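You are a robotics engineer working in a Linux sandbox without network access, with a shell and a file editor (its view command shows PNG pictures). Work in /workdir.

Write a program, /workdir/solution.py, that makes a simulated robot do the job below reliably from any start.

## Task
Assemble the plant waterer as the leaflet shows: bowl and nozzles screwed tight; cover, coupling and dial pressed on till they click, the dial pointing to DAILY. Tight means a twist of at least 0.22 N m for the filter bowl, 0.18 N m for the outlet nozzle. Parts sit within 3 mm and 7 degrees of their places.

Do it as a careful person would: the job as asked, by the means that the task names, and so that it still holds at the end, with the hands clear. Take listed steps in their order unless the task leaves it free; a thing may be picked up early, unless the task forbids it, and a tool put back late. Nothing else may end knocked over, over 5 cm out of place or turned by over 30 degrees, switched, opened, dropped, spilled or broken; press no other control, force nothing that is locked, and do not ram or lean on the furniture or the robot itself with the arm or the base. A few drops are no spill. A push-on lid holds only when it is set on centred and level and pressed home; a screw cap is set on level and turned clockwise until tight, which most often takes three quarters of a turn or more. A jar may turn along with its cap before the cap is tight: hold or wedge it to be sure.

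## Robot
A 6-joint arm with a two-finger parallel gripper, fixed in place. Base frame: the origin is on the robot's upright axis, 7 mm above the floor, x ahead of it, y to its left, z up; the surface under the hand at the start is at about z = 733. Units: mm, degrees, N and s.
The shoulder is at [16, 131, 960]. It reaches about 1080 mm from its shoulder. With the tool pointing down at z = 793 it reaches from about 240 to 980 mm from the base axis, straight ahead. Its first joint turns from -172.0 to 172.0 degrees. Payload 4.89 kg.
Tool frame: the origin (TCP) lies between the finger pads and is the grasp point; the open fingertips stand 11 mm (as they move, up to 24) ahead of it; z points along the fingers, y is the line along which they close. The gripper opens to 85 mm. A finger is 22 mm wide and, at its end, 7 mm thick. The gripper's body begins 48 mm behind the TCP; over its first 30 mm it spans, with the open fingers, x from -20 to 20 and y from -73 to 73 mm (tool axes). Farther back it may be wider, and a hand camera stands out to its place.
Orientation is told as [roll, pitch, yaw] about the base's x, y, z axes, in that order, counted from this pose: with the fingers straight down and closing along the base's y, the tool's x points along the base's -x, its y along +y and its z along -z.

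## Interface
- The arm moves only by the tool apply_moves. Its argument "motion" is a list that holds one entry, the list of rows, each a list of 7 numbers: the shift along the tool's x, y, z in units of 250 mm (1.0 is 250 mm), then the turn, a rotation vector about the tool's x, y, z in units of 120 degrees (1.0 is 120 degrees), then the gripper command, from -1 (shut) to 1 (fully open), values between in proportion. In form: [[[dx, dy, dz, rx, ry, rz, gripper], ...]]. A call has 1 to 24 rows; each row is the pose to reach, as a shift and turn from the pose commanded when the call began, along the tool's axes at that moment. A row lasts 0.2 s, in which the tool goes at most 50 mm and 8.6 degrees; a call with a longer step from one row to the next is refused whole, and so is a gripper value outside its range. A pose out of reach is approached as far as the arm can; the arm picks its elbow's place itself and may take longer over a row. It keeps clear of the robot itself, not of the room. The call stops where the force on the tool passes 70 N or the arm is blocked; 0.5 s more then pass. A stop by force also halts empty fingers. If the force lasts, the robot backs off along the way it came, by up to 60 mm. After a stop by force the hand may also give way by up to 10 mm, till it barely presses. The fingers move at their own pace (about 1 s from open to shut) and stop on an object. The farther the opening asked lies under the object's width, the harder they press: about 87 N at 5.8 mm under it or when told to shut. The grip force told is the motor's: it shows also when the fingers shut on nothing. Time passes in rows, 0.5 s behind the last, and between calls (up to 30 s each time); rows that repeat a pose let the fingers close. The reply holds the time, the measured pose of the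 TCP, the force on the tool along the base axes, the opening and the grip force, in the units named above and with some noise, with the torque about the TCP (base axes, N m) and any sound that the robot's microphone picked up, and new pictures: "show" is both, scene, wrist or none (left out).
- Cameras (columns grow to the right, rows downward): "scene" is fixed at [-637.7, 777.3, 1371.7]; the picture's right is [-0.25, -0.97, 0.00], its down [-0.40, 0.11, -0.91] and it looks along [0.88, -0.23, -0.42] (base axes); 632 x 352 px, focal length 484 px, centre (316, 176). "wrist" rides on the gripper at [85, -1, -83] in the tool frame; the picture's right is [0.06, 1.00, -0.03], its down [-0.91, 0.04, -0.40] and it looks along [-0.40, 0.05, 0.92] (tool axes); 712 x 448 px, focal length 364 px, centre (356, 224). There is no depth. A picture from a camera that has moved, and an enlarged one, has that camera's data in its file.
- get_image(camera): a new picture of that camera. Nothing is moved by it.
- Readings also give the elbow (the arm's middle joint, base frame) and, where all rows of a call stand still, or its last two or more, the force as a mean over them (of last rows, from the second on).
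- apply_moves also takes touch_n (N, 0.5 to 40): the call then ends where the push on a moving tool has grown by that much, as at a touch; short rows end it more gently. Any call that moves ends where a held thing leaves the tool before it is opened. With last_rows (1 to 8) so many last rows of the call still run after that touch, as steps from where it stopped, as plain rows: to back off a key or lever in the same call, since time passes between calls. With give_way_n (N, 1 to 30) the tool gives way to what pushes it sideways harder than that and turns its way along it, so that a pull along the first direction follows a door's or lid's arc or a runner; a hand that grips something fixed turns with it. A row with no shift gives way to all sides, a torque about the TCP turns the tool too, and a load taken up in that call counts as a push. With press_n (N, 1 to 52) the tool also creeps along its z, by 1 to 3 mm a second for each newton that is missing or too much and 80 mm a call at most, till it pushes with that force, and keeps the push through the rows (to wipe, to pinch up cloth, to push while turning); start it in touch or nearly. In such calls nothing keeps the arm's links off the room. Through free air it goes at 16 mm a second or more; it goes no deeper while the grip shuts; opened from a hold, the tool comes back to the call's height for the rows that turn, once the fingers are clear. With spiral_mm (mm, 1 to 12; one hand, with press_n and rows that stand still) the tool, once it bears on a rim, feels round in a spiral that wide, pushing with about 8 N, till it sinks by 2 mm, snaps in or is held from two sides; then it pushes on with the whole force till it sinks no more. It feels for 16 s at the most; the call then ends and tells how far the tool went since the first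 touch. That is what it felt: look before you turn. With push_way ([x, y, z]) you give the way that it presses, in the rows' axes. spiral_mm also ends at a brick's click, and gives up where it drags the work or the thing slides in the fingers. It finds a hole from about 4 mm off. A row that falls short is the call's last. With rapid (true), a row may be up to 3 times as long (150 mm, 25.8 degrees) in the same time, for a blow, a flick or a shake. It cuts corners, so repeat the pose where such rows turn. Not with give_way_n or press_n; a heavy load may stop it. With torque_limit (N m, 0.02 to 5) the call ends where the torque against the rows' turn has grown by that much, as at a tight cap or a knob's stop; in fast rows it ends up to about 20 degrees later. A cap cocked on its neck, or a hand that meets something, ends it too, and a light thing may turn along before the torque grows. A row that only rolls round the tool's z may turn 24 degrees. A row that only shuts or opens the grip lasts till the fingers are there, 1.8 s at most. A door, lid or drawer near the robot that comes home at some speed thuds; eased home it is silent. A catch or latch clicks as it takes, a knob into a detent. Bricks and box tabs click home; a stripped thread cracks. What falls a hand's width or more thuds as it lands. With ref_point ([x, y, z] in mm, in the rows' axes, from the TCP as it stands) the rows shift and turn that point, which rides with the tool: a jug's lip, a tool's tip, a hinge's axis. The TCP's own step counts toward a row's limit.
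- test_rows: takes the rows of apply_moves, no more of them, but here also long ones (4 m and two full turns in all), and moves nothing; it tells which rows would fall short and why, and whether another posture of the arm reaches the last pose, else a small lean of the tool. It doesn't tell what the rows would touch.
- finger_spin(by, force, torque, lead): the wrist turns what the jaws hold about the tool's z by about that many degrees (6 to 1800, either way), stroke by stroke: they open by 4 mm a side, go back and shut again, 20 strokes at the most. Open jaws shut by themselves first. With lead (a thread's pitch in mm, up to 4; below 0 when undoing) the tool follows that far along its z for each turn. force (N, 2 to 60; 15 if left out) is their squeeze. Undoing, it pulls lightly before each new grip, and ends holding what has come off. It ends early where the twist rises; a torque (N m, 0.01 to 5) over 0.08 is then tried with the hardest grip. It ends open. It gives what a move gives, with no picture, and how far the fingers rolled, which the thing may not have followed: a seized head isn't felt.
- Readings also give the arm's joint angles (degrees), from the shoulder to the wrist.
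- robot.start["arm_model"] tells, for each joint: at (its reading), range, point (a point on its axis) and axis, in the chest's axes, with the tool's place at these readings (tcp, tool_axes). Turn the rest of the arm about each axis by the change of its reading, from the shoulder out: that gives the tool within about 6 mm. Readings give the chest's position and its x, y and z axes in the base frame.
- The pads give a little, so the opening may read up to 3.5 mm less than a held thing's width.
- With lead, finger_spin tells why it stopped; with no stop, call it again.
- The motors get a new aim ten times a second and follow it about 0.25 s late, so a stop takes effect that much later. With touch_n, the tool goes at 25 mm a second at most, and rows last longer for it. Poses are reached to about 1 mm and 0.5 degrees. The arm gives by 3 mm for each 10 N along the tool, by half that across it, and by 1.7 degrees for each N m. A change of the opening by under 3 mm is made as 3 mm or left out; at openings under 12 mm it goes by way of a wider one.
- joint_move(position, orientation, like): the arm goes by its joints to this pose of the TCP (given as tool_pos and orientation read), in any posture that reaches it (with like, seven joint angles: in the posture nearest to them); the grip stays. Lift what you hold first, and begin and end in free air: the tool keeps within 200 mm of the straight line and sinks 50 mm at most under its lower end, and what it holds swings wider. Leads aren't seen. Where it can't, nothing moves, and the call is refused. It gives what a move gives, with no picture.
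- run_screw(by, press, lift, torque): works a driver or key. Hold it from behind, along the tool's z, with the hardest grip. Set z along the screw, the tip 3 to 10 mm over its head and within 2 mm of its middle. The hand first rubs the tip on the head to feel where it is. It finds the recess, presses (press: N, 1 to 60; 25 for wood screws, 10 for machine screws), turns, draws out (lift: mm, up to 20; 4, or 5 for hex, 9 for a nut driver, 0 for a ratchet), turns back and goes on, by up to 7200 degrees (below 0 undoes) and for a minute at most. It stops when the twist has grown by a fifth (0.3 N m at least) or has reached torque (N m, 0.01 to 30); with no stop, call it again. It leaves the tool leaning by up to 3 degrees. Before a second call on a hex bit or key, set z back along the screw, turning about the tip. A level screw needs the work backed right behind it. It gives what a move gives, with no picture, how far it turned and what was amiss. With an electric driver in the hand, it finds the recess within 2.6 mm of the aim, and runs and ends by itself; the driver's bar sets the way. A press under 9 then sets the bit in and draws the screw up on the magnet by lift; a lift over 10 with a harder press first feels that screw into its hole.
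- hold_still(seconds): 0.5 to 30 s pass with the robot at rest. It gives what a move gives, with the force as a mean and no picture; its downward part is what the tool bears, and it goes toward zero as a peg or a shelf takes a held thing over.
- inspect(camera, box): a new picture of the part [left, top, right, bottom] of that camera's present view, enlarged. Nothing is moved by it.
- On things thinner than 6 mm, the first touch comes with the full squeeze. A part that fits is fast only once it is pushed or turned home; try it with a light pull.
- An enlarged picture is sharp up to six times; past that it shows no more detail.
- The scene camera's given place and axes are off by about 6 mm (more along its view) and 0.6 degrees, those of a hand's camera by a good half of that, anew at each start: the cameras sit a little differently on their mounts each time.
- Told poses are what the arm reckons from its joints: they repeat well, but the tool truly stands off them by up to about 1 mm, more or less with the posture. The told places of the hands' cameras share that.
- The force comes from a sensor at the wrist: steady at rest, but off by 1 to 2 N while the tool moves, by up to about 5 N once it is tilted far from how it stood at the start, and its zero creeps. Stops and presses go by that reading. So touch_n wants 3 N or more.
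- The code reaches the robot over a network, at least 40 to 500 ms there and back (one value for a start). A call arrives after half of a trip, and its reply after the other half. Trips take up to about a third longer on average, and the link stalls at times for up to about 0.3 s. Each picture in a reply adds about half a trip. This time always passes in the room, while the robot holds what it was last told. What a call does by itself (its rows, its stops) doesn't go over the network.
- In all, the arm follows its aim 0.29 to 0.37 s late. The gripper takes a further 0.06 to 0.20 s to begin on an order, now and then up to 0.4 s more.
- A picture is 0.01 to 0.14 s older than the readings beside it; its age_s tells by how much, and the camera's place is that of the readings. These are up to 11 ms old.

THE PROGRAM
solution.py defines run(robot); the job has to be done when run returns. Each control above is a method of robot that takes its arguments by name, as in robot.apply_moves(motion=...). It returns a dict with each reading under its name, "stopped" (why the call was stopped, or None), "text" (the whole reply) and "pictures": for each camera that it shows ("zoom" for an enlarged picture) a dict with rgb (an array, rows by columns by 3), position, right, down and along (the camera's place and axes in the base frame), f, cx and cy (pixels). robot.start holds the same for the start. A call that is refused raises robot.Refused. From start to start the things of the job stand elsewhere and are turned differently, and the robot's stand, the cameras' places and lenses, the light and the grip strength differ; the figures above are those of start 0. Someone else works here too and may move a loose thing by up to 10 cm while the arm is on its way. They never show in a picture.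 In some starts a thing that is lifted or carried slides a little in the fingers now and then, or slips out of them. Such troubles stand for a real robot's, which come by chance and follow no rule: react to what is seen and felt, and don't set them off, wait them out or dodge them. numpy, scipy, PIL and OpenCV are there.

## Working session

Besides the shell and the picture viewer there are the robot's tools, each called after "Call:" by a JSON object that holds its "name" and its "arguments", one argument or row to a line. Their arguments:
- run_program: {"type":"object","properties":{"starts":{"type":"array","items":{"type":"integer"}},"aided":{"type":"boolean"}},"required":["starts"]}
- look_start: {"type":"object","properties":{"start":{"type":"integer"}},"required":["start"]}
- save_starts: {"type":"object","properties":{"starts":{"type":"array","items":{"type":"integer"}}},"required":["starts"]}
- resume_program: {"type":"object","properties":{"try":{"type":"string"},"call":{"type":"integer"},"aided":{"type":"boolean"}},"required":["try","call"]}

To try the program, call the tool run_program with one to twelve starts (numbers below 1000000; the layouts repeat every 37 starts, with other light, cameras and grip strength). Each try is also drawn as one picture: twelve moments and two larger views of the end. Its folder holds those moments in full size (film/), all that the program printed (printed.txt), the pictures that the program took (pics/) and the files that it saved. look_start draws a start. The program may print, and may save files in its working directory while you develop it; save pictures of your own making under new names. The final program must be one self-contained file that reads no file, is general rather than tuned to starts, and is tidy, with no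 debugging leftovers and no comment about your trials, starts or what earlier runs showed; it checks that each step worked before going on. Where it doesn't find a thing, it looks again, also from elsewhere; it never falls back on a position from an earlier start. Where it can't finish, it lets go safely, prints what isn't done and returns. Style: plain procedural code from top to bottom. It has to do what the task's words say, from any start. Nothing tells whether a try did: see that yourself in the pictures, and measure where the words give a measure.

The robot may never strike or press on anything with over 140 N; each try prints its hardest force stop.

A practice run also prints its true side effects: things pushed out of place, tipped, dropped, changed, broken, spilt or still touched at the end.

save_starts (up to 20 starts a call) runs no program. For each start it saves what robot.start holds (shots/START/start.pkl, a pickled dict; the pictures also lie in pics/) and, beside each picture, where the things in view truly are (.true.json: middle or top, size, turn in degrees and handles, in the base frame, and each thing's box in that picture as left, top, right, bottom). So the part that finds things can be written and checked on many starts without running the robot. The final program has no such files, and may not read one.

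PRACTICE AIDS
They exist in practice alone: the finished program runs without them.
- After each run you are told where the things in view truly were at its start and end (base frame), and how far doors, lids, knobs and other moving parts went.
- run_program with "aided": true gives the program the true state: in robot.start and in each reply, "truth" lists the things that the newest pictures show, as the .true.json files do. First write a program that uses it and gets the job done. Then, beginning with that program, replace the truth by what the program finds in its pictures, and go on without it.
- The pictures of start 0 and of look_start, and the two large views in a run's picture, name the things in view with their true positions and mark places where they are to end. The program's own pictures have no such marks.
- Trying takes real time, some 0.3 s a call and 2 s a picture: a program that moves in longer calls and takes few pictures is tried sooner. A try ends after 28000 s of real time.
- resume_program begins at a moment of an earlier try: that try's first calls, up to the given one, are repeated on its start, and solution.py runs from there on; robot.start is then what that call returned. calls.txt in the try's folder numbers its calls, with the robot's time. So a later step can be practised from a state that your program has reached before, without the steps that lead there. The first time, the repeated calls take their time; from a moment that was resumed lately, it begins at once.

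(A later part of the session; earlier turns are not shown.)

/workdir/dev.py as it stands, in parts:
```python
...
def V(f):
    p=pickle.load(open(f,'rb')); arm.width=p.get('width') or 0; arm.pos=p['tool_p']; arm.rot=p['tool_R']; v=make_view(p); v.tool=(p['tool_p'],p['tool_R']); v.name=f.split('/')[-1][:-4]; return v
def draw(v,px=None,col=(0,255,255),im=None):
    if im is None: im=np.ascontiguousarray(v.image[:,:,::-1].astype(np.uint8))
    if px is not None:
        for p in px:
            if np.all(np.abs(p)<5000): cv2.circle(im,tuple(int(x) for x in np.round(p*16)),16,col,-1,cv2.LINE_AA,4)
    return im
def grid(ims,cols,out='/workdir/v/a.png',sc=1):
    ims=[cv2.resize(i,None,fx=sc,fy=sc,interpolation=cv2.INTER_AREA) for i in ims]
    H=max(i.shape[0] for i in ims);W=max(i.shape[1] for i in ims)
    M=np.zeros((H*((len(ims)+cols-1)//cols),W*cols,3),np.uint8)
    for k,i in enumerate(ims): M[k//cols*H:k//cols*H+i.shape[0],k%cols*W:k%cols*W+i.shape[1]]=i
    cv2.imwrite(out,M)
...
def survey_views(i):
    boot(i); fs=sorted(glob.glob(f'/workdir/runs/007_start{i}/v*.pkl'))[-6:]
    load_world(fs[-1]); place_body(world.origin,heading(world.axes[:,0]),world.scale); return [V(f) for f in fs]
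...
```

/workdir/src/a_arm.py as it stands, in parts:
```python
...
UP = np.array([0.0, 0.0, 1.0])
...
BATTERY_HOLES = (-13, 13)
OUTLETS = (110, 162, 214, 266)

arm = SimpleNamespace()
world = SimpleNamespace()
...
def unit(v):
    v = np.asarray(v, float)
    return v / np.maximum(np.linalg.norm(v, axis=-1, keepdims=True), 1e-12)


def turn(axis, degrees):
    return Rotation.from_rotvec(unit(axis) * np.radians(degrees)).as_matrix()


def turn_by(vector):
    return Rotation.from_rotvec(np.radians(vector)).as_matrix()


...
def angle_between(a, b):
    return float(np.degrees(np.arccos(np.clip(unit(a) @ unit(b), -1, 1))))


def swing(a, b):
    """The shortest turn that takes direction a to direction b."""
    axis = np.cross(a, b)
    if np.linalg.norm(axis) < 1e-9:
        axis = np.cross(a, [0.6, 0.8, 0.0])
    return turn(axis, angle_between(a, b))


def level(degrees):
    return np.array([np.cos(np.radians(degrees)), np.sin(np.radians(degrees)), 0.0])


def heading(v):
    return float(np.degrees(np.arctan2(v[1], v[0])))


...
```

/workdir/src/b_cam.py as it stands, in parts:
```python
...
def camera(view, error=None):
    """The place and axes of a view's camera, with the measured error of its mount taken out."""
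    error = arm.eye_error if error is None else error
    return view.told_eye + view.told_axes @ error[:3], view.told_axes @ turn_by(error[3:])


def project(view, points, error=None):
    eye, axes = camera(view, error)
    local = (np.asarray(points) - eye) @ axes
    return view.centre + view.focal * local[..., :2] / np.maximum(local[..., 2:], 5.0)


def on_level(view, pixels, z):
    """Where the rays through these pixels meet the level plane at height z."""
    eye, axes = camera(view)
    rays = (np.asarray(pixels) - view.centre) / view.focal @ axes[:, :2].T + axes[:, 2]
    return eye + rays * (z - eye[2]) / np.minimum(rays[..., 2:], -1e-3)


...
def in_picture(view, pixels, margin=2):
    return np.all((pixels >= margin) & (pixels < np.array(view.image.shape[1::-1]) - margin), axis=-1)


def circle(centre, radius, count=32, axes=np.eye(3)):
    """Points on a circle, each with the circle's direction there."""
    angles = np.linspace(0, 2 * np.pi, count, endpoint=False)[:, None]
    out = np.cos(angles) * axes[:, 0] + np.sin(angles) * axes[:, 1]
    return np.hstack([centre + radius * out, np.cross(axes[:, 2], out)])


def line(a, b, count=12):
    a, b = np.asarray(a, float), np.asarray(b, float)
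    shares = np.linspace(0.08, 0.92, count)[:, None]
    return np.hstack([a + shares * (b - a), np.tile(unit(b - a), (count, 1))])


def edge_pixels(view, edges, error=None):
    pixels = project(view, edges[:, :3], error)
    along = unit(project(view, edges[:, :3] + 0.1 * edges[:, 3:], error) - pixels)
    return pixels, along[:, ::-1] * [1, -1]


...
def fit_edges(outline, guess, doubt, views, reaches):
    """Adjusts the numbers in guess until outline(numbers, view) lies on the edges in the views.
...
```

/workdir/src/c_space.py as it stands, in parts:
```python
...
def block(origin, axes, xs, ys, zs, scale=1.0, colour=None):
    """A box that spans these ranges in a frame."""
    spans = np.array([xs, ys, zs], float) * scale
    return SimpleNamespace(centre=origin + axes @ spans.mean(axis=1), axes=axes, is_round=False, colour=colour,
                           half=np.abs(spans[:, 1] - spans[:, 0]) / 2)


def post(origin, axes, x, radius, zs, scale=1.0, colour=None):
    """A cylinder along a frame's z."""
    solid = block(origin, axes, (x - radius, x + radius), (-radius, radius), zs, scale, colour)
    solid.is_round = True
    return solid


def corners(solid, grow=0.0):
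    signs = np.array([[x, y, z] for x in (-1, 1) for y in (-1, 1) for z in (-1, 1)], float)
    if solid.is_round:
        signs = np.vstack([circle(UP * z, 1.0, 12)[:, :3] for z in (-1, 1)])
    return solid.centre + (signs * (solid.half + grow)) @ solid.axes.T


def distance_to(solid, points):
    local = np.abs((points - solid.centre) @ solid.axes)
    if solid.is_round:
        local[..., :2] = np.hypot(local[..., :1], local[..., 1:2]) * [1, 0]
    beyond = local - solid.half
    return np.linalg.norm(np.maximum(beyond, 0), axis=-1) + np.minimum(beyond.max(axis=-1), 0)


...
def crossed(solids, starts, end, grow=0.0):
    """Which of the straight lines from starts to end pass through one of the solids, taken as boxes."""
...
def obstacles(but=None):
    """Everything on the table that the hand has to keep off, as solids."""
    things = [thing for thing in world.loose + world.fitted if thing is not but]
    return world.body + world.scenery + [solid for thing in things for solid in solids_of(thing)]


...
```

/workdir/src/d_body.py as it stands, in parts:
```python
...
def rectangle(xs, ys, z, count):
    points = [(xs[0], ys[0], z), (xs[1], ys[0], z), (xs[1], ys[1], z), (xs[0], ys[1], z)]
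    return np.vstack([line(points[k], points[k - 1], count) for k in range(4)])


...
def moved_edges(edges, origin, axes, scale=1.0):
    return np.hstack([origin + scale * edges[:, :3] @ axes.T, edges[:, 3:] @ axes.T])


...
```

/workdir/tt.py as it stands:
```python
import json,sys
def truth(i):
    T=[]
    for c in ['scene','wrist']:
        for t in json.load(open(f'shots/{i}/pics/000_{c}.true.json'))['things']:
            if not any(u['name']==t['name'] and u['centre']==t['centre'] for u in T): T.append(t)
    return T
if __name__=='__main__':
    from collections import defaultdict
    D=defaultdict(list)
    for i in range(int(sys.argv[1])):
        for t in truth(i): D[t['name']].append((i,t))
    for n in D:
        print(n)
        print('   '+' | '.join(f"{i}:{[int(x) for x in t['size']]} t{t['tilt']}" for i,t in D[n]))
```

View /workdir/v/a.png

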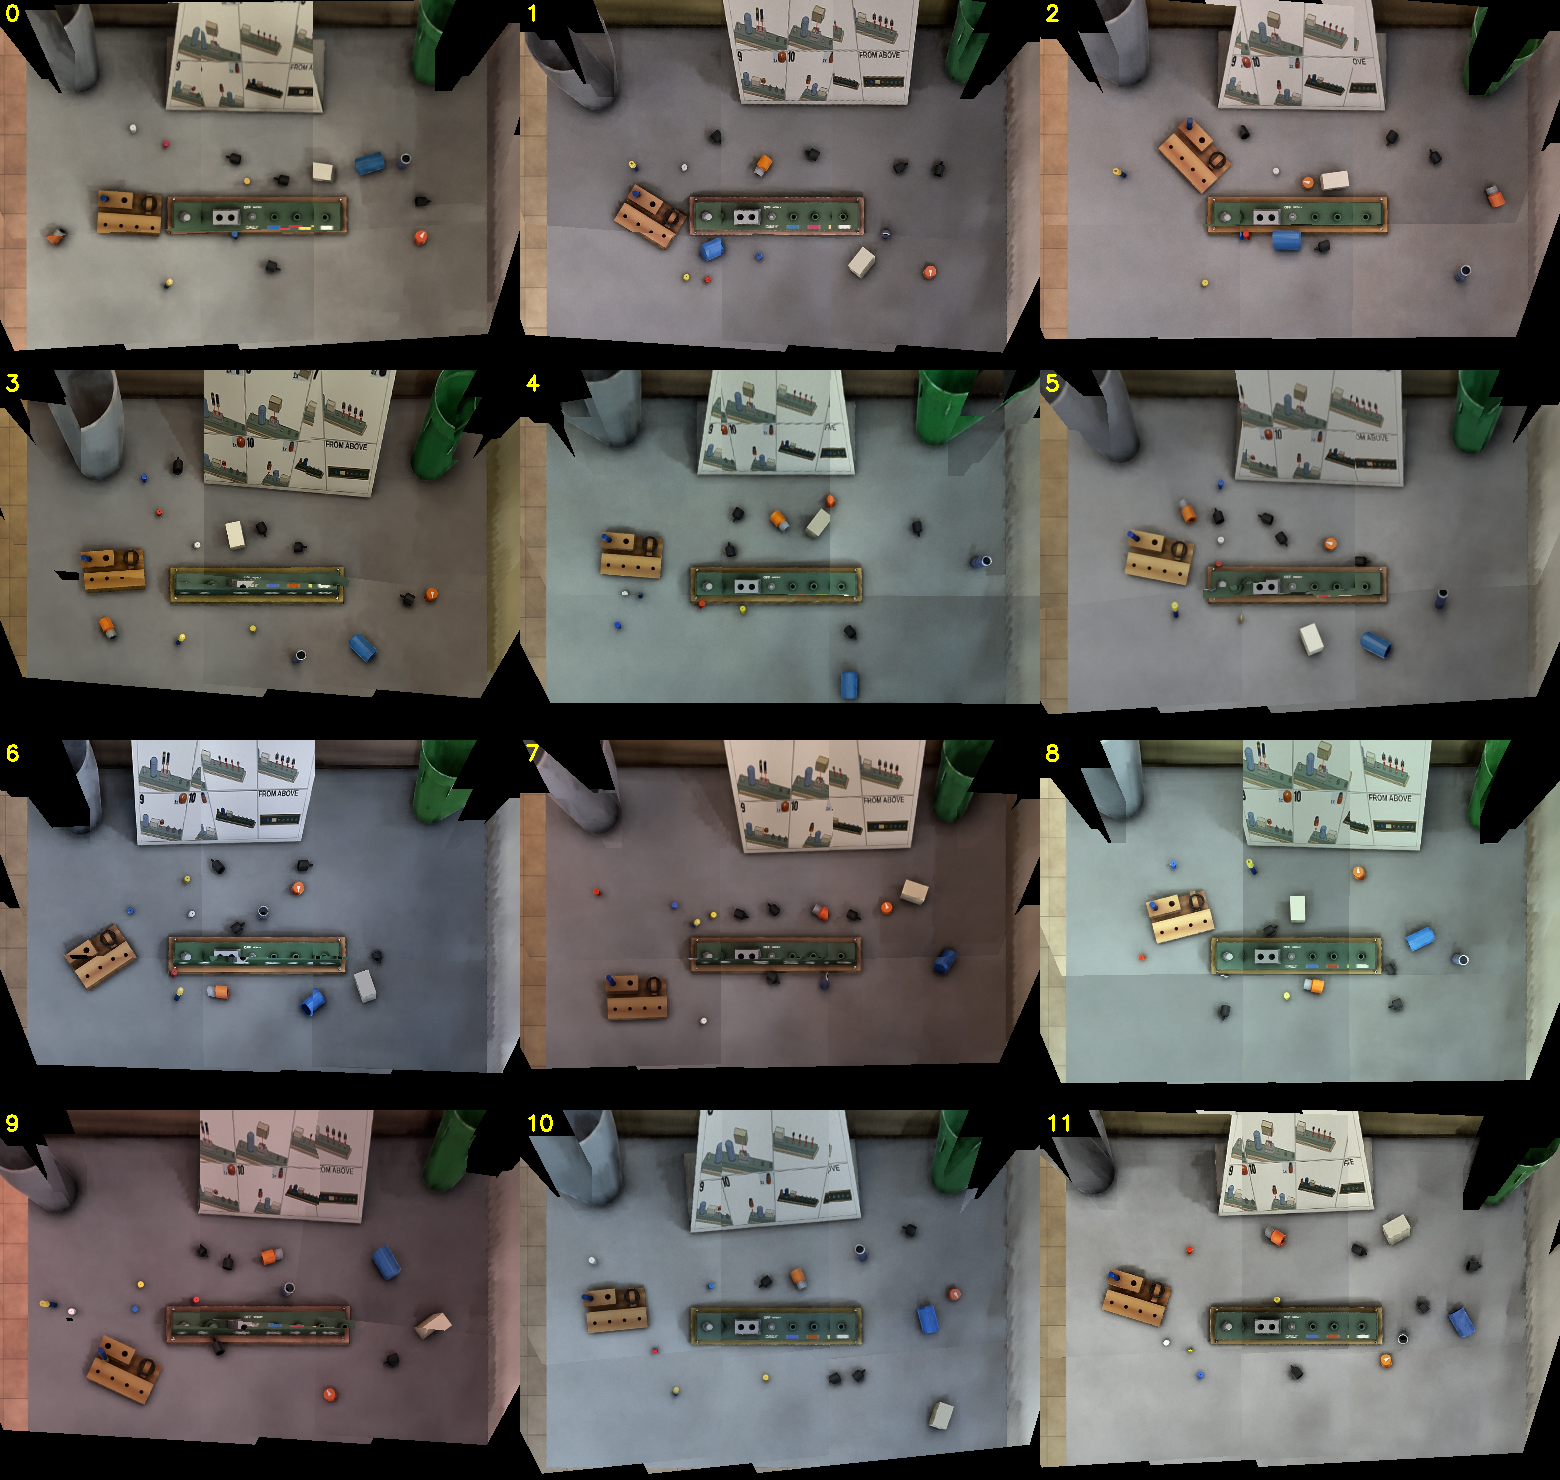

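```bash
cd /workdir
cat > src/e_parts.py <<'E'


# ---------------------------------------------------------------- the parts

def kind(outline, grip, free, bores=(0, 0), length=None):
    """A kind of part, in a frame at its foot with z along its axis.

    outline: radius, height and the colour up to there, from foot to top. grip: the heights between which
    the pads hold it. free: the height that the fingers stay above when it is fitted. bores: the radii of
    the openings in its foot and top. length: half the long side, for a part that is a box.
    """
    return SimpleNamespace(outline=np.array([point[:2] for point in outline], float), grip=grip, free=free,
                           colours=[point[2] for point in outline[1:]], bores=bores, length=length,
                           radius=max(point[0] for point in outline), height=outline[-1][1])


DRIPPER_COLOURS = ("blue", "red", "yellow", "white")
KINDS = {
    "seal": kind([(21, 0), (21, 5, "black")], (0, 5), 0.8, (16.5, 16.5)),
    "screen": kind([(12.5, 0), (12.5, 5, "blue"), (12.5, 22.5, "grey"), (12.5, 27.5, "blue"), (12.5, 45, "grey"),
                    (12.5, 50, "blue")], (0, 50), 20, (9.5, 9.5)),
    "bowl": kind([(21, 0), (21, 62, "blue"), (16, 68, "blue")], (0, 62), 36, (17, 0)),
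    "battery": kind([(7, 0), (7, 33, "blue"), (7, 49, "yellow"), (2.7, 49, None), (2.7, 50.5, "yellow")], (0, 49), 0),
    "cover": kind([(18.5, 0), (18.5, 37, "white")], (0, 37), 12, length=30.5),
    "nozzle": kind([(12.7, 0), (12.7, 22, "black"), (10, 25, "black"), (2.4, 25, None), (2.4, 31.5, "black"),
                    (3.2, 31.5, None), (2, 38, "black")], (0, 22), 4, (9, 0)),
    "dial": kind([(15, 0), (15, 18, "orange")], (0, 18), 3, (4.5, 0)),
    "coupling": kind([(14.7, 0), (14.7, 28, "orange"), (11, 32, "orange"), (12.5, 36, "grey"), (11.5, 50, "grey")],
                     (0, 28), 5, (8, 0)),
    **{colour + " dripper": kind([(4.4, 0), (4.4, 12, colour), (7.5, 12, None), (7.5, 21, colour)], (12, 21), 13)
       for colour in DRIPPER_COLOURS}}


def make_part(name, pos, axes):
    """A part at a pose, with the solids that it fills."""
    shape = KINDS[name]
    if shape.length:
        solids = [block(pos, axes, (-shape.length, shape.length), (-shape.radius, shape.radius), (0, shape.height),
                        world.scale, shape.colours[0])]
    else:
        solids = [post(pos, axes, 0, (r0 + r1) / 2, (z0, z1), world.scale, colour)
                  for (r0, z0), (r1, z1), colour in zip(shape.outline, shape.outline[1:], shape.colours) if z1 > z0]
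    return SimpleNamespace(name=name, kind=shape, pos=pos, axes=axes, solids=solids,
                           centre=pos + axes[:, 2] * shape.height * world.scale / 2)


def nudged(part, numbers, frame=np.eye(3)):
    """A part's pose after a shift and a turn about its centre, both along the axes of a frame."""
    spin = turn_by(frame @ numbers[3:])
    return part.centre + frame @ numbers[:3] + spin @ (part.pos - part.centre), spin @ part.axes


def part_edges(shape, eye):
    """The edges and flanks of a kind of part, and which are in sight from a place in its frame."""
    if shape.length:
        xs, ys = (-shape.length, shape.length), (-shape.radius, shape.radius)
        edges = [rectangle(xs, ys, z, 14) for z in (0, shape.height)]
        edges += [line((x, y, 0), (x, y, shape.height), 10) for x in xs for y in ys]
    else:
        rims = [*shape.outline, *(rim for rim in zip(shape.bores, (0, shape.height)) if rim[0])]
        edges = [circle(UP * z, radius, int(10 + 1.6 * radius)) for radius, z in rims]
        for (r0, z0), (r1, z1) in zip(shape.outline, shape.outline[1:]):
            if z1 > z0:
                at_eye = r0 + (r1 - r0) * (eye[2] - z0) / (z1 - z0)
                spread = np.degrees(np.arccos(np.clip(at_eye / max(np.hypot(*eye[:2]), 1e-6), -1, 1)))
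                for out in (level(heading(eye) + spread), level(heading(eye) - spread)):
                    edges.append(line(r0 * out + z0 * UP, r1 * out + z1 * UP, int(2 + (z1 - z0) / 2)))
    edges = np.vstack(edges)
    ray = edges[:, None, :3] + unit(eye - edges[:, None, :3]) * np.geomspace(0.7, 60, 14)[:, None]
    if shape.length:
        inside = np.all(np.abs(ray[..., :2]) < (shape.length - 0.05, shape.radius - 0.05), axis=-1)
    else:
        radius = np.hypot(ray[..., 0], ray[..., 1])
        inside = radius < np.interp(ray[..., 2], shape.outline[:, 1], shape.outline[:, 0]) - 0.05
        inside &= radius > min(shape.bores)
    return edges, ~np.any(inside & (ray[..., 2] > 0.05) & (ray[..., 2] < shape.height - 0.05), axis=1)


def fit_part(part, views, doubt, reaches, frame=np.eye(3)):
    """The part, moved so that its outline lies on the edges in the views, and the share of it that does."""
    near = [solid for solid in obstacles(but=part) if distance_to(solid, part.centre) < 90]

    def outline(numbers, view):
        pos, axes = nudged(part, numbers, frame)
        eye = camera(view)[0]
        edges, seen = part_edges(part.kind, axes.T @ (eye - pos) / world.scale)
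        edges = moved_edges(edges, pos, axes, world.scale)
        seen &= ~crossed(near, edges[:, :3], eye, -0.5) & ~crossed(view.fingers, edges[:, :3], eye, 0.7)
        return *edge_pixels(view, edges), seen, view.focal / ((part.centre - eye) @ view.told_axes[:, 2])

    numbers, share = fit_edges(outline, np.zeros(6), doubt, views, reaches)
    return make_part(part.name, *nudged(part, numbers, frame)), share
E
sed -i 's/for solid in solids_of(thing)\]/for solid in thing.solids]/' src/c_space.py
cat >> dev.py <<'E'
NAMES={'filter seal':'seal','filter screen':'screen','filter bowl':'bowl','timer battery':'battery','battery cover':'cover','outlet nozzle':'nozzle'}
def short(n):
    for k in KINDS:
        if k in n and not (k=='battery' and 'cover' in n): return k
def axes_for(z,yaw=0): return swing(UP,z)@turn(UP,yaw)
def true_parts(T):
    out=[]
    for t in T:
        n=short(t['name'])
        if not n: continue
        c=np.array(t['centre'],float); h=KINDS[n].height*world.scale/2
        zs=[UP] if t['tilt']<20 else [-UP] if t['tilt']>160 else [level(t['yaw']),-level(t['yaw'])]
        out.append([make_part(n,c-h*z,axes_for(z,t['yaw'])) for z in zs])
    return out
def show_part(v,p,im=None,col=(0,255,255)):
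    eye=camera(v)[0]; e,s=part_edges(p.kind,p.axes.T@(eye-p.pos)/world.scale)
    return draw(v,project(v,moved_edges(e,p.pos,p.axes,world.scale)[s,:3]),col,im)
def crop(v,im,p,r=45,size=260):
    c=project(v,p.centre); z=v.focal/((p.centre-camera(v)[0])@v.told_axes[:,2]); k=size/(2*r*z)
    return cv2.warpAffine(im,np.array([[k,0,size/2-k*c[0]],[0,k,size/2-k*c[1]]]),(size,size),flags=cv2.INTER_AREA)
E
cat > t8.py <<'E'
exec(open('dev.py').read())
vs=survey_views(0); world.loose=[];world.fitted=[];world.scenery=[]
print(sorted({t['name'] for t in truth(0)}))
TP=true_parts(truth(0)); ims=[]
for nm in 'bowl coup noz scr drip dl cov bat bat1 rack'.split():
    vs=[V(f'runs/004_start0/{nm}{k}.pkl') for k in range(3)]
    for v in vs: v.fingers=[]
    c=min(TP,key=lambda ps:sum(np.linalg.norm(project(v,ps[0].centre)-[356,224]) for v in vs))
    t=time.time(); p,sh=max((fit_part(p,vs,[3,3,3,8,8,8],(4,2.5,1.5,.8,.5)) for p in c),key=lambda f:f[1])
    print(nm,p.name,round(sh,2),p.centre-c[0].centre,p.axes[:,2],round(p.pos[2]-world.table,2),round(time.time()-t,2))
    for a,b in((0,1),(0,2),(1,2)):
        q,s2=fit_part(p,[vs[a],vs[b]],[3,3,3,8,8,8],(1.5,.8,.5)); print('     ',q.centre-p.centre,round(angle_between(q.axes[:,2],p.axes[:,2]),1),round(s2,2),end='')
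    print()
    ims+=[crop(v,show_part(v,p),p,p.kind.height/2+p.kind.radius*.6+(12 if p.name in('seal','cover') else 2)) for v in vs]
grid(ims,6)
E
python t8.py
```

```text
['battery cover', 'blue dripper', 'filter bowl', 'filter screen', 'filter seal', 'hose coupling', 'outlet nozzle', 'red dripper', 'timer battery', 'timer dial', 'white dripper', 'yellow dripper']
bowl bowl 0.75 [ 0.07  0.57 -1.15] [-0.88  0.47  0.01] 19.21 0.13
      [-0.1  -0.08  0.28] 0.3 0.84      [-0.05  0.07 -0.46] 0.4 0.8      [ 0.28  0.29 -0.4 ] 0.1 0.76
coup coupling 0.74 [-0.92  0.05 -0.68] [ 1.    0.08 -0.02] 14.47 0.16
      [-0.01 -0.04 -0.01] 0.0 0.83      [0.33 0.01 0.53] 1.7 0.69      [ 0.88  0.51 -0.08] 1.5 0.69
noz nozzle 0.66 [ 0.31  0.65 -0.11] [ 0.39 -0.92  0.  ] 12.49 0.17
      [ 0.06 -0.5   0.15] 2.3 0.8      [ 0.78 -0.56 -0.31] 1.5 0.67      [ 0.44  0.59 -0.57] 0.4 0.86
scr screen 0.8 [ 0.19  0.56 -1.13] [-0.01 -0.01  1.  ] -0.93 0.1
      [-0.65 -0.71  0.88] 0.6 0.9      [ 0.24 -0.09  0.24] 0.8 0.75      [ 0.04  0.06 -0.06] 0.2 0.86
drip red dripper 0.76 [-0.29  0.66 -0.07] [-0.03 -0.03  1.  ] -0.7 0.05
      [-0.21 -0.26  0.3 ] 1.6 0.88      [-0.25  0.18 -0.35] 1.3 0.79      [ 0.24  0.15 -0.28] 2.1 0.81
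dl dial 0.83 [-0.18  0.42 -1.44] [-0.03 -0.04  1.  ] -1.59 0.04
      [-0.04 -0.05 -0.09] 0.1 0.88      [-0.05  0.03  0.4 ] 0.4 0.85      [ 0.22  0.12 -0.11] 1.9 0.79
cov cover 0.85 [-0.32  0.91 -0.05] [-0.02 -0.01  1.  ] -0.49 0.06
      [-0.43 -0.4   0.43] 1.4 0.85      [ 0.01 -0.01 -0.03] 0.1 0.89      [ 0.17  0.17 -0.15] 1.0 0.91
bat battery 0.74 [-0.15  0.46 -0.58] [-0.01  0.01 -1.  ] 54.71 0.06
      [-0.03  0.06 -0.09] 0.2 0.82      [ 0.03 -0.06  0.04] 0.1 0.8      [0.37 0.17 0.18] 1.3 0.67
bat1 battery 0.88 [ 0.02  0.39 -0.1 ] [ 0.   -0.01  1.  ] -0.13 0.07
      [-0.05 -0.02  0.56] 0.0 0.91      [-0.04  0.02 -0.08] 0.1 0.9      [ 0.45 -0.13 -0.11] 1.2 0.84
rack seal 0.76 [-0.43  0.14  0.37] [-0.01 -0.01  1.  ] 18.56 0.06
      [-0.03 -0.04  0.18] 0.0 0.8      [-0.03 -0.05 -0.04] 0.0 0.79      [ 1.12  0.81 -0.94] 1.0 0.75
```

View /workdir/v/a.png

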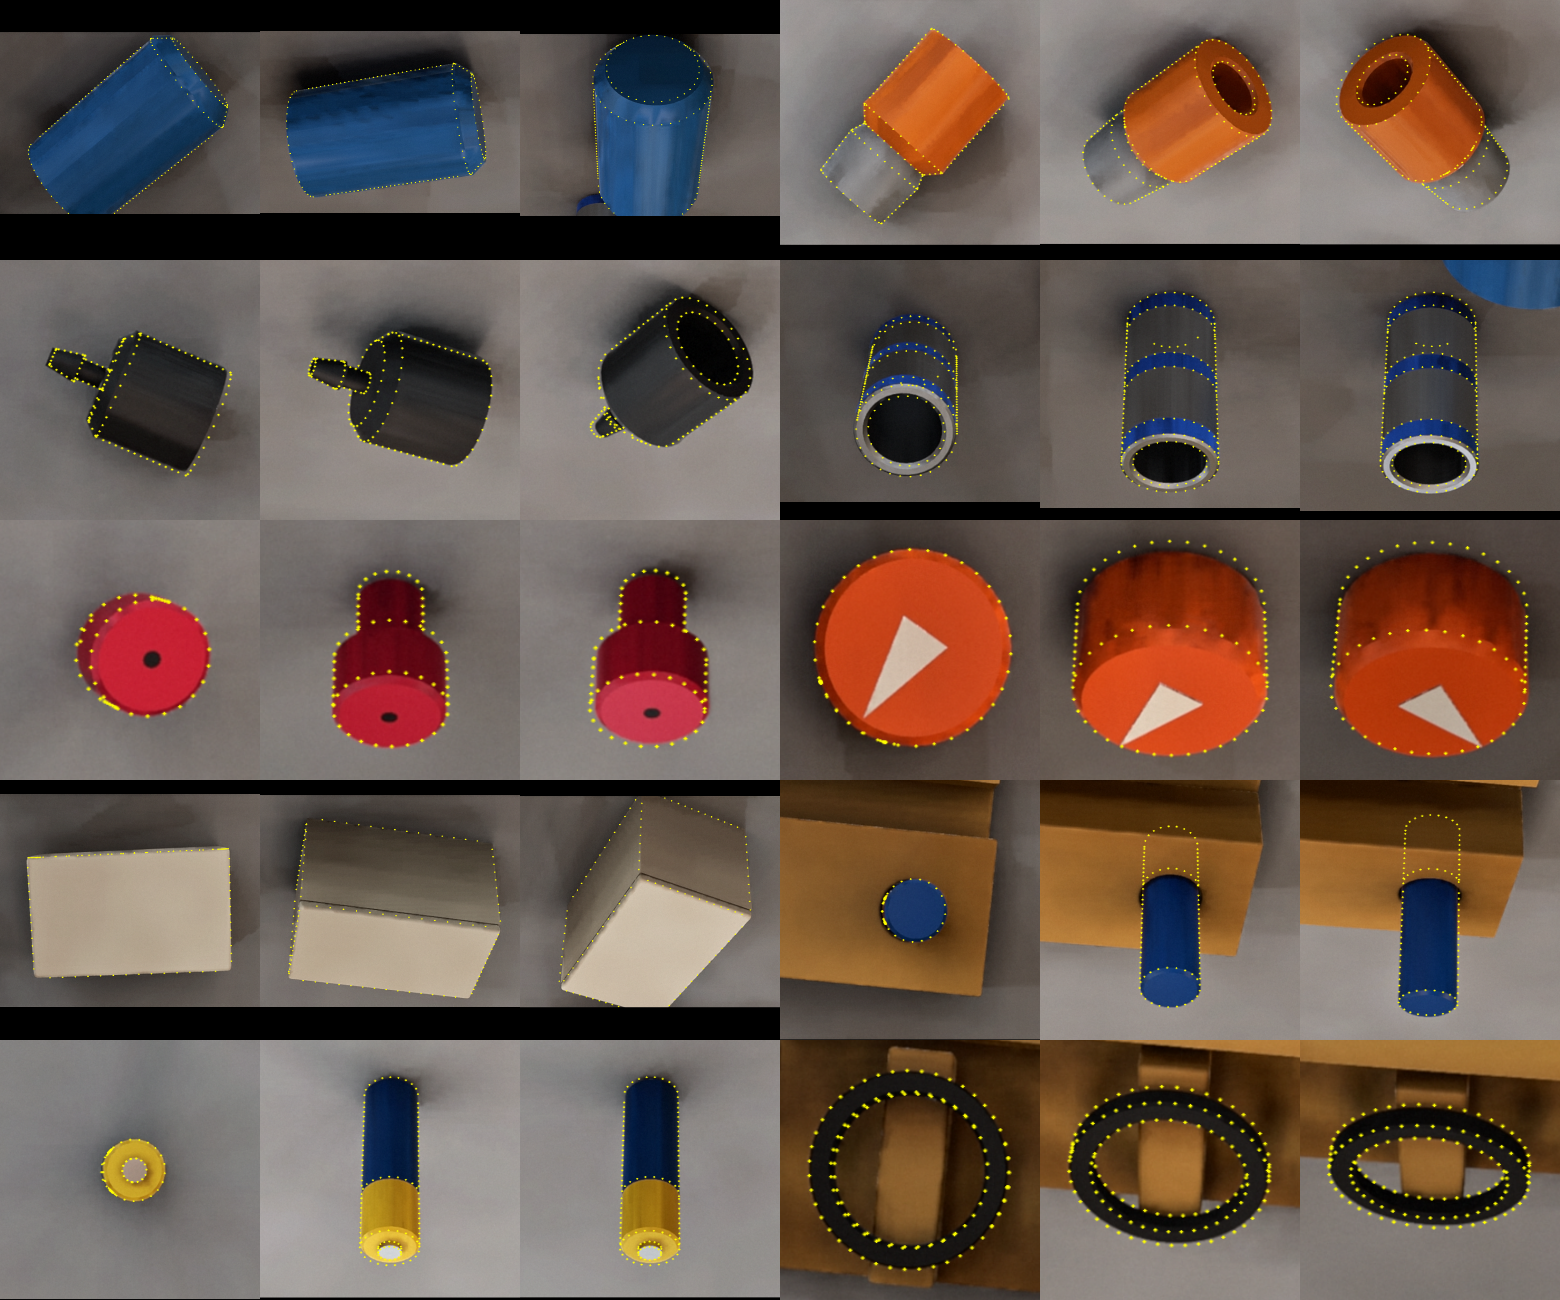

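```bash
cd /workdir && cat > src/f_find.py <<'E'


# ---------------------------------------------------------------- finding the parts

def silhouette(view, solid, grow=0.0):
    return cv2.convexHull(project(view, corners(solid, grow)).astype(np.float32))[:, 0]


def paint(canvas, outline, value):
    cv2.fillConvexPoly(canvas, np.round(8 * np.clip(outline, -3e4, 3e4)).astype(np.int32), value, shift=3)


def covered(view, solids, grow=0.0):
    """Which pixels show one of these solids."""
    canvas = np.zeros(view.image.shape[:2], np.uint8)
    for solid in solids:
        if (solid.centre - view.told_eye) @ view.told_axes[:, 2] > 0:
            paint(canvas, silhouette(view, solid, grow), 1)
    return canvas > 0


def against_table(view):
    """The logarithm of each pixel's colour over that of the bare table near it."""
    tones = np.log(cv2.GaussianBlur(view.image, (0, 0), 0.7) + 10)
    rows, columns = np.indices(tones.shape[:2])
    spots = (on_level(view, np.stack([columns, rows], axis=-1), world.table) - world.origin) @ world.axes
    bare = np.all((spots[..., :2] > TABLE[0]) & (spots[..., :2] < TABLE[1] - (0, 260)), axis=-1)
    bare &= ~covered(view, view.fingers + world.body, 5)
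    if bare.mean() > 0.15:
        world.table_tone = np.median(tones[bare], axis=0)
    tones = tones - world.table_tone
    bare = (np.ptp(tones, axis=2) < 0.16) & (np.abs(tones[..., 1] + 0.05) < 0.35) & ~covered(view, view.fingers, 1)
    weight = bare.astype(np.float32)
    return tones - cv2.blur(tones * weight[..., None], (91, 91)) / (cv2.blur(weight, (91, 91))[..., None] + 0.02)
E
python - <<'E'
import re
s=open('/workdir/src/a_arm.py').read()
s=s.replace("OUTLETS = (110, 162, 214, 266)\n","OUTLETS = (110, 162, 214, 266)\nTABLE = np.array([(-530, -380), (665, 490)])\n")
open('/workdir/src/a_arm.py','w').write(s)
E
cat > t8.py <<'E'
exec(open('dev.py').read())
import matplotlib; matplotlib.use('Agg')
E
python t8.py 2>&1 | tail -1
cat > t8.py <<'E'
exec(open('dev.py').read())
from collections import defaultdict
GT={}; C=defaultdict(list)
for i in range(12):
    vs=survey_views(i); world.loose=[];world.fitted=[];world.scenery=[]
    T=truth(i)
    if i==10: T.append(dict(name='timer dial',centre=[887,129,world.table+8],yaw=-12,tilt=0))
    P=[max((fit_part(p,vs,[1,1,1,4,4,4],(2,1.5)) for p in c),key=lambda f:f[1])[0] for c in true_parts(T)]
    GT[i]=[(p.name,p.pos,p.axes) for p in P]
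    if len(P)!=16: print(i,len(P),sorted(p.name for p in P))
    D=defaultdict(list)
    for v in vs:
        t=against_table(v); hid=covered(v,v.fingers,2)
        for p in P:
            if p.name=='seal' or not in_picture(v,project(v,p.centre),20) or crossed(world.body,p.centre[None],camera(v)[0],3)[0]: continue
            cv=np.zeros(t.shape[:2],np.uint8); eye=camera(v)[0]
            S=sorted(p.solids,key=lambda s:-np.linalg.norm(s.centre-eye))
            for k,s in enumerate(S): paint(cv,silhouette(v,s),k+1)
            for k,s in enumerate(S):
                m=(cv2.erode((cv==k+1).astype(np.uint8),np.ones((2,2)))>0)&~hid
                D[p.name,s.colour].append(t[m])
        m=covered(v,world.body[:1],-3)&~covered(v,world.body[1:],3)&~hid; D['board',''].append(t[m])
        s=[p for p in P if p.name=='seal'][0]
        m=covered(v,[block(s.pos,np.eye(3),(-60,60),(-60,60),(0,1))])&~hid&(t[...,0]-t[...,2]>0.35)&~covered(v,world.body,4); D['rack',''].append(t[m])
    for k in D: C[k].append(np.vstack(D[k]))
pickle.dump(GT,open('gt.pkl','wb'))
for k in sorted(C):
    print(k)
    rows=[]
    for t in C[k]:
        if len(t)<5: continue
        a=t[:,0]-(t[:,1]+t[:,2])/2; b=(t[:,1]-t[:,2])*.866
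        rows.append([np.degrees(np.arctan2(np.median(b),np.median(a))),np.median(np.hypot(a,b))*100,np.median(t.max(1))*100])
    for n,r in zip('hsv',np.array(rows).T): print('   ',n,' '.join(f'{x:4.0f}' for x in r))
E
python t8.py
```

```text
ModuleNotFoundError: No module named 'matplotlib'
('battery', 'blue')
    h -141 -145 -150 -142 -145 -132 -152 -130 -142 -144 -143 -133
    s   66   97   77  104   95   76  102   75   91   80   81   75
    v  -69  -37  -58  -30  -44  -43  -47  -49  -34  -41  -73  -76
('battery', 'yellow')
    h   40   51   45   51   38   44   50   55   51   54   39   50
    s   67   74   65   92   74   59   72   75   70   73   60   86
    v    3   51   27   37   33   21   50   37   32   44    4    6
('blue dripper', 'blue')
    h -152 -145 -151 -145 -143 -144 -152 -141 -149 -152 -156 -147
    s   80   86   88  102  118   72   89   89   84   90   89  101
    v   -7   23   24   22   17   12   19   46   22   43   11   22
('board', '')
    h   30   20   36   51   40   33   31   34   43   25   47   44
    s   47   37   58   64   59   46   59   43   48   39   53   48
    v   -7   14    6    5  -14   -7   21    2    1    4  -21  -19
('bowl', 'blue')
    h -158 -153 -154 -157 -154 -157 -152 -150 -156 -154 -149 -145
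    s   87   80   75  102   77   74   86   97   84   76   84   68
    v   10   42   23   41   34   19   55   41   49   54   37   25
('coupling', 'grey')
    h -150 -139 -151  178 -123  -20 -112 -144 -148 -155 -146 -121
    s    4    7    8    3    8    1    3    6    3    4    4    3
    v  -14   15   34    5    5    0   25   13   26   23   -1   -0
('coupling', 'orange')
    h   29   42   25   40   41   37   30   25   40   33   32   28
    s   91  144   91  156  171  119   87  116  113  111  103  113
    v   16   55   64   54   50   25   59   63   56   59   34   43
('cover', 'white')
    h   51   59   59   77   39   57   39   71   32   58   45   53
    s    5    7    5    5   13    5   10   11    8   13   10    9
    v   53   69   58   78   45   54   65   86   54   87   33   35
('dial', 'orange')
    h   19   21   34   37   22   33   25   33   34   23   17   36
    s   99   82   87  142   90   97  105  128   95   91   72   83
    v   61   66   34   55   45   41   55   78   42   59   41   40
('nozzle', 'black')
    h  -97 -148 -154  -80 -114    4 -106 -103 -135   20 -152 -124
    s    4    5    6    6    6    5    5    5    5    5    6    4
    v -119 -110 -106 -119 -120 -119 -102 -106  -85  -99 -114 -109
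('rack', '')
    h   38   30   32   42   36   39   32   35   33   39   33   34
    s   62   53   55   87   67   50   59   53   47   62   56   67
    v   -9    3   11    6   -3   11   10    8   35    1  -14  -16
('red dripper', 'red')
    h  -14   12    5   12   20    9   -0   17   16   -1   -9   16
    s   85  124  111  123  160   90  100  133  122   92  112  162
    v    3   29   23   28   27   22   26   42   24   53   17   19
('screen', 'blue')
    h -146 -141 -146 -148 -135 -138 -141 -149 -146 -153 -138 -142
    s   11    9   17   12   24   10   11   11   15   10   10    6
    v   -3   -2  -27  -72    0  -11  -40  -13  -10  -27  -33  -55
('screen', 'grey')
    h -144 -142 -144 -140 -132 -134 -140 -138 -136 -148 -139 -143
    s   14   10   17   13   15   11   10   19   12    6   14    7
    v  -27  -10  -30  -49  -22  -45  -39  -44   -2  -41  -37  -37
('white dripper', 'white')
    h  161  110  153  168   26 -175   29  105    8  103   39   42
    s    1    2    2    3    7    1    4    3    4    3    5    2
    v   40   53   35   57   28   37   49   69   41   77   31   36
('yellow dripper', 'yellow')
    h   49   56   56   58   56   55   52   58   56   55   50   58
    s   65   93   77   92  114   65   77  100   57   79   77  117
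    v   41   43   36   45   30   27   40   66   44   63   36   29
```

```bash
cd /workdir && cat > t8.py <<'E'
exec(open('dev.py').read())
GT=pickle.load(open('gt.pkl','rb'))
def boxes(d):
    return [((-d[0],d[0]),(-d[1],d[1]),(0,d[2])),((-d[0],d[0]),(-d[1],d[3]),(d[2],d[4])),((d[5],d[6]),(d[7],d[8]),(d[2],d[9])),((d[10],d[11]),(d[12],d[13]),(d[2],d[14]))]
def holes(d): return [(d[15]+k*d[16],d[17],d[4],d[18]) for k in range(4)]+[(d[19+k],d[21],d[9],d[22]) for k in range(2)]
D0=[81,55,6,-5,18,-81,3,17,55,26,46,60,3,53,19,-54,36,-30,5,-65,-20,35,8]
ims=[];R=[]
for i in range(12):
    vs=survey_views(i)
    if i==0: vs+=[V(f'runs/004_start0/{n}.pkl') for n in 'rack0 rack1 rack2 bat0 bat1'.split()]
    _,sp,sa=[g for g in GT[i] if g[0]=='seal'][0]; yaw=[t for t in truth(i) if 'seal' in t['name']][0]['yaw']
    c=sp-turn(UP,yaw)@[53*world.scale,28*world.scale,0]
    def outline(n,v):
        ax=turn(UP,n[2]); o=np.array([n[0],n[1],world.table]); B=boxes(n[3:])
        e=np.vstack([rectangle(xs,ys,zs[1],16) for xs,ys,zs in B]+[circle(np.array(h[:3]),h[3],12) for h in holes(n[3:])])
        e=moved_edges(e,o,ax,world.scale); eye=camera(v)[0]
        s=~crossed([block(o,ax,*b,world.scale) for b in B],e[:,:3],eye,-.3)&~crossed(v.fingers,e[:,:3],eye,1)
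        return *edge_pixels(v,e),s,v.focal/((o-eye)@v.told_axes[:,2])
    n=[c[0],c[1],yaw,*D0]
    n,sh=fit_edges(outline,n,[4,4,1]+[.01]*23,vs,(6,4,3))
    n,sh=fit_edges(outline,n,[4,4,1]+[3]*23,vs,(5,4,3,2,1.5,1)); R.append(n[3:])
    print(i,round(sh,2),round(n[2]-yaw,1),(turn(UP,-n[2])@(sp-[n[0],n[1],world.table])/world.scale).round(1),n[3:].round().astype(int))
    if i in(0,1,9):
      for v in ([vs[3],vs[7]] if i==0 else vs[2:4]):
        px,_,s,_=outline(n,v); ims.append(crop(v,draw(v,px[s]),SimpleNamespace(centre=np.array([n[0],n[1],world.table])),110,460))
print(np.median(R,0).round(1))
grid(ims,3)
E
python t8.py
```

```text
0 0.72 -0.2 [50.5 29.9 18.7] [ 84  55   5   0  17 -76  -4  15  55  26  44  57   4  51  23 -56  40 -30   5 -70 -25  35   6]
1 0.49 1.0 [55.  27.6 19.3] [ 80  54   7  -5  18 -81   3  18  55  26  45  60   2  53  19 -55  36 -30   5 -65 -20  34   8]
2 0.32 0.8 [51.8 23.7 18.6] [ 80  56   6  -4  19 -81   6  17  55  25  45  59   3  53  18 -54  36 -30   5 -66 -20  35   8]
3 0.31 1.0 [51.8 25.  19.1] [ 80  55   6  -4  18 -81   4  17  54  26  47  60   3  52  18 -54  36 -30   5 -65 -20  36   9]
4 0.59 -0.7 [51.9 33.  18.8] [ 81  54   6  -5  18 -80   0  17  54  26  46  61   3  54  21 -54  35 -32   4 -65 -20  36   8]
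5 0.75 -0.4 [51.5 30.  18.8] [ 85  55   5   1  16 -81   3  15  56  25  44  59   0  52  18 -54  37 -30   3 -64 -22  35   6]
6 0.76 0.3 [50.6 30.3 18.2] [ 83  55   6   0  17 -82   3  16  55  25  44  58   0  53  17 -54  36 -30   4 -65 -20  35   8]
7 0.75 0.0 [51.9 29.4 19.6] [ 85  55   6   0  18 -82   3  15  55  27  45  59   0  53  20 -55  37 -30   4 -66 -20  35   9]
8 0.91 1.1 [49.7 25.8 19. ] [ 80  55   3   0  18 -80   4  15  55  27  45  60   0  50  19 -59  40 -30   4 -62 -16  35   7]
9 0.63 0.5 [54.  30.6 19.1] [ 80  55   7  -5  16 -81   3  15  55  26  47  61   1  52  19 -53  37 -29   4 -66 -21  35   7]
10 0.75 0.3 [51.  30.1 18.5] [ 84  55   5   1  16 -80   3  15  56  25  44  58   0  52  18 -55  37 -30   4 -65 -20  35   8]
11 0.27 -0.2 [54.3 28.9 18.9] [ 81  55   6  -6  18 -82   3  17  55  26  46  60   6  50  20 -54  36 -30   5 -65 -20  35   8]
[ 81.2  54.9   5.9  -2.   17.8 -81.1   3.   15.5  55.2  26.   45.1  59.4   1.8  52.3  18.8 -54.2  36.6 -30.    4.2 -65.4 -20.   35.1   7.7]
```

View /workdir/v/a.png

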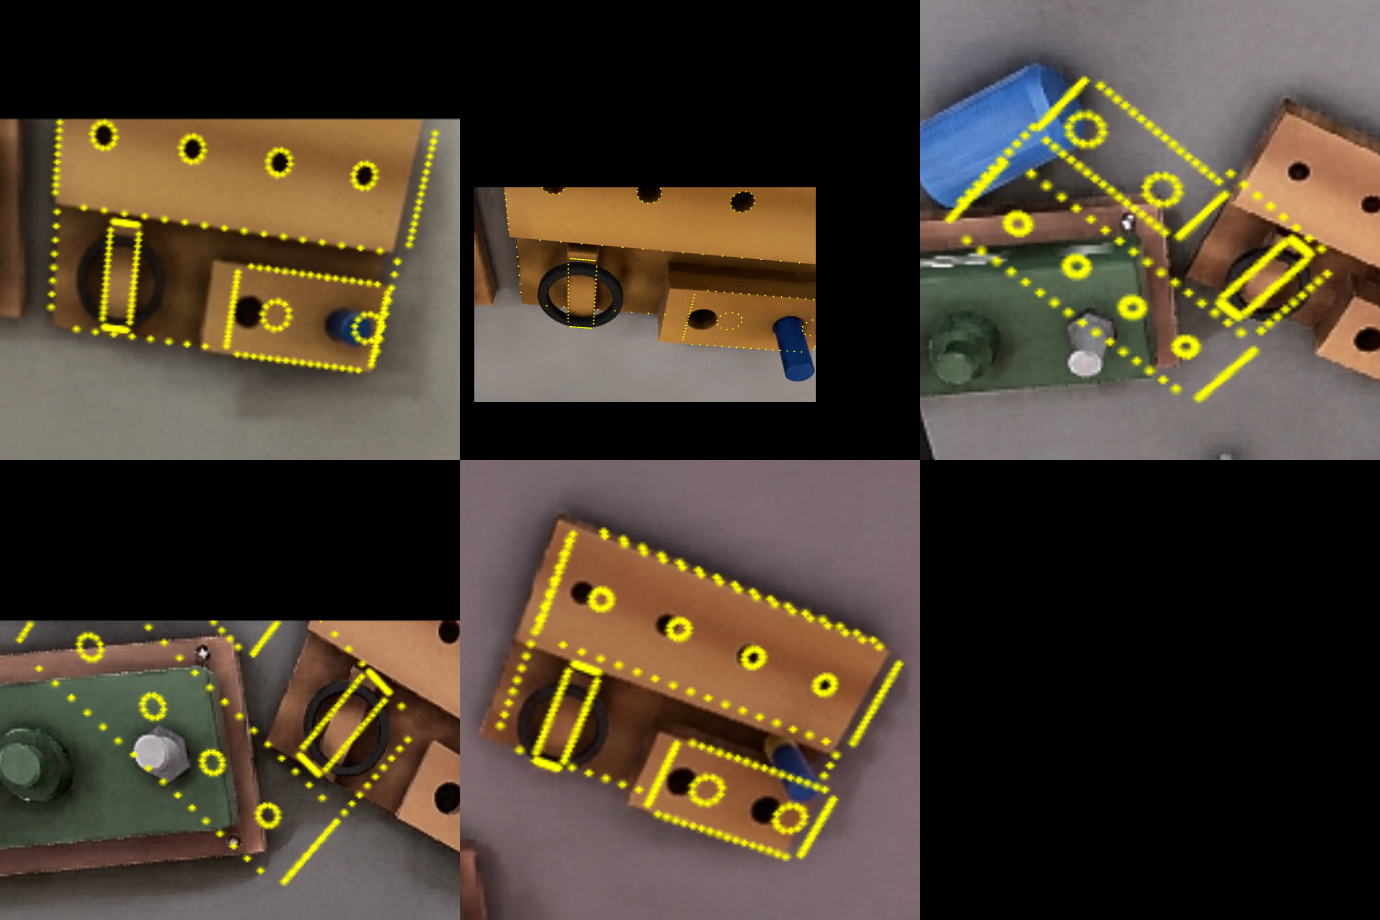

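```bash
cd /workdir && sed -i 's/^D0=.*/D0=[80,55,6,0,18,-80,20,15,55,26,43,57,2,52,19,-60,40,-30,5,-53,-8,35,8]/; s/c=sp-turn(UP,yaw)@\[53/yaw+=180*(abs(wrapped(yaw-heading(world.axes[:,0])))>90); c=sp-turn(UP,yaw)@[50/' t8.py && python t8.py
```

```text
0 0.8 -0.3 [47.  30.  18.7] [ 81  55   5   0  17 -80  27  15  55  26  40  54   0  51  17 -60  40 -30   5 -60 -15  35   8]
1 0.47 0.3 [48.3 27.2 19.3] [ 79  54   7   1  18 -79  20  17  54  25  42  58   2  52  19 -61  40 -31   6 -53  -7  34   8]
2 0.84 -0.1 [47.1 29.9 18.6] [ 80  55   5   0  17 -80  19  15  55  26  40  54   0  51  18 -60  40 -30   4 -53  -8  35   9]
3 0.62 -0.1 [50.4 30.4 19.1] [ 84  55   7  -1  16 -78  18  16  57  28  42  55  -1  53  18 -60  39 -29   3 -54  -8  36  10]
4 0.54 -1.0 [49.6 31.2 18.8] [ 80  55   6  -1  17 -79  18  15  54  24  44  59   1  53  21 -60  39 -29   5 -54  -8  34   8]
5 0.86 -0.4 [47.1 30.1 18.8] [ 80  55   5   1  16 -80  22  15  56  25  40  54   0  52  18 -60  40 -30   4 -53  -9  35   8]
6 0.85 0.2 [47.1 30.3 18.2] [ 80  55   7   0  16 -80  20  15  55  25  40  54   0  53  17 -60  40 -30   5 -53  -8  35   8]
7 0.84 -0.1 [47.1 29.6 19.6] [ 80  55   7   1  18 -80  22  15  55  27  40  54   0  53  20 -60  40 -30   4 -53  -8  35   7]
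8 0.85 1.5 [50.3 26.  19. ] [ 80  55   7   1  18 -80  19  15  55  27  40  54   0  50  19 -60  40 -29   4 -54  -9  35   8]
9 0.87 0.7 [46.7 30.2 19.1] [ 80  55   7   1  17 -80  23  15  55  26  41  54   1  52  20 -60  40 -30   4 -53  -8  35   9]
10 0.87 0.4 [47.2 29.6 18.5] [ 80  55   0   0  16 -80  20  15  55  24  40  55   0  52  18 -60  40 -30   4 -54  -8  35   8]
11 0.93 -4.4 [47.9 34.7 18.9] [ 80  56   1   0  17 -78  17  14  55  27  41  55   3  56  19 -60  40 -31   4 -53 -12  34   7]
[ 80.1  55.1   6.5   0.4  17.1 -79.6  19.7  15.3  55.2  25.7  40.4  54.4   0.3  52.   18.8 -59.9  40.  -29.8   4.3 -53.3  -8.2  35.1   8.2]
```

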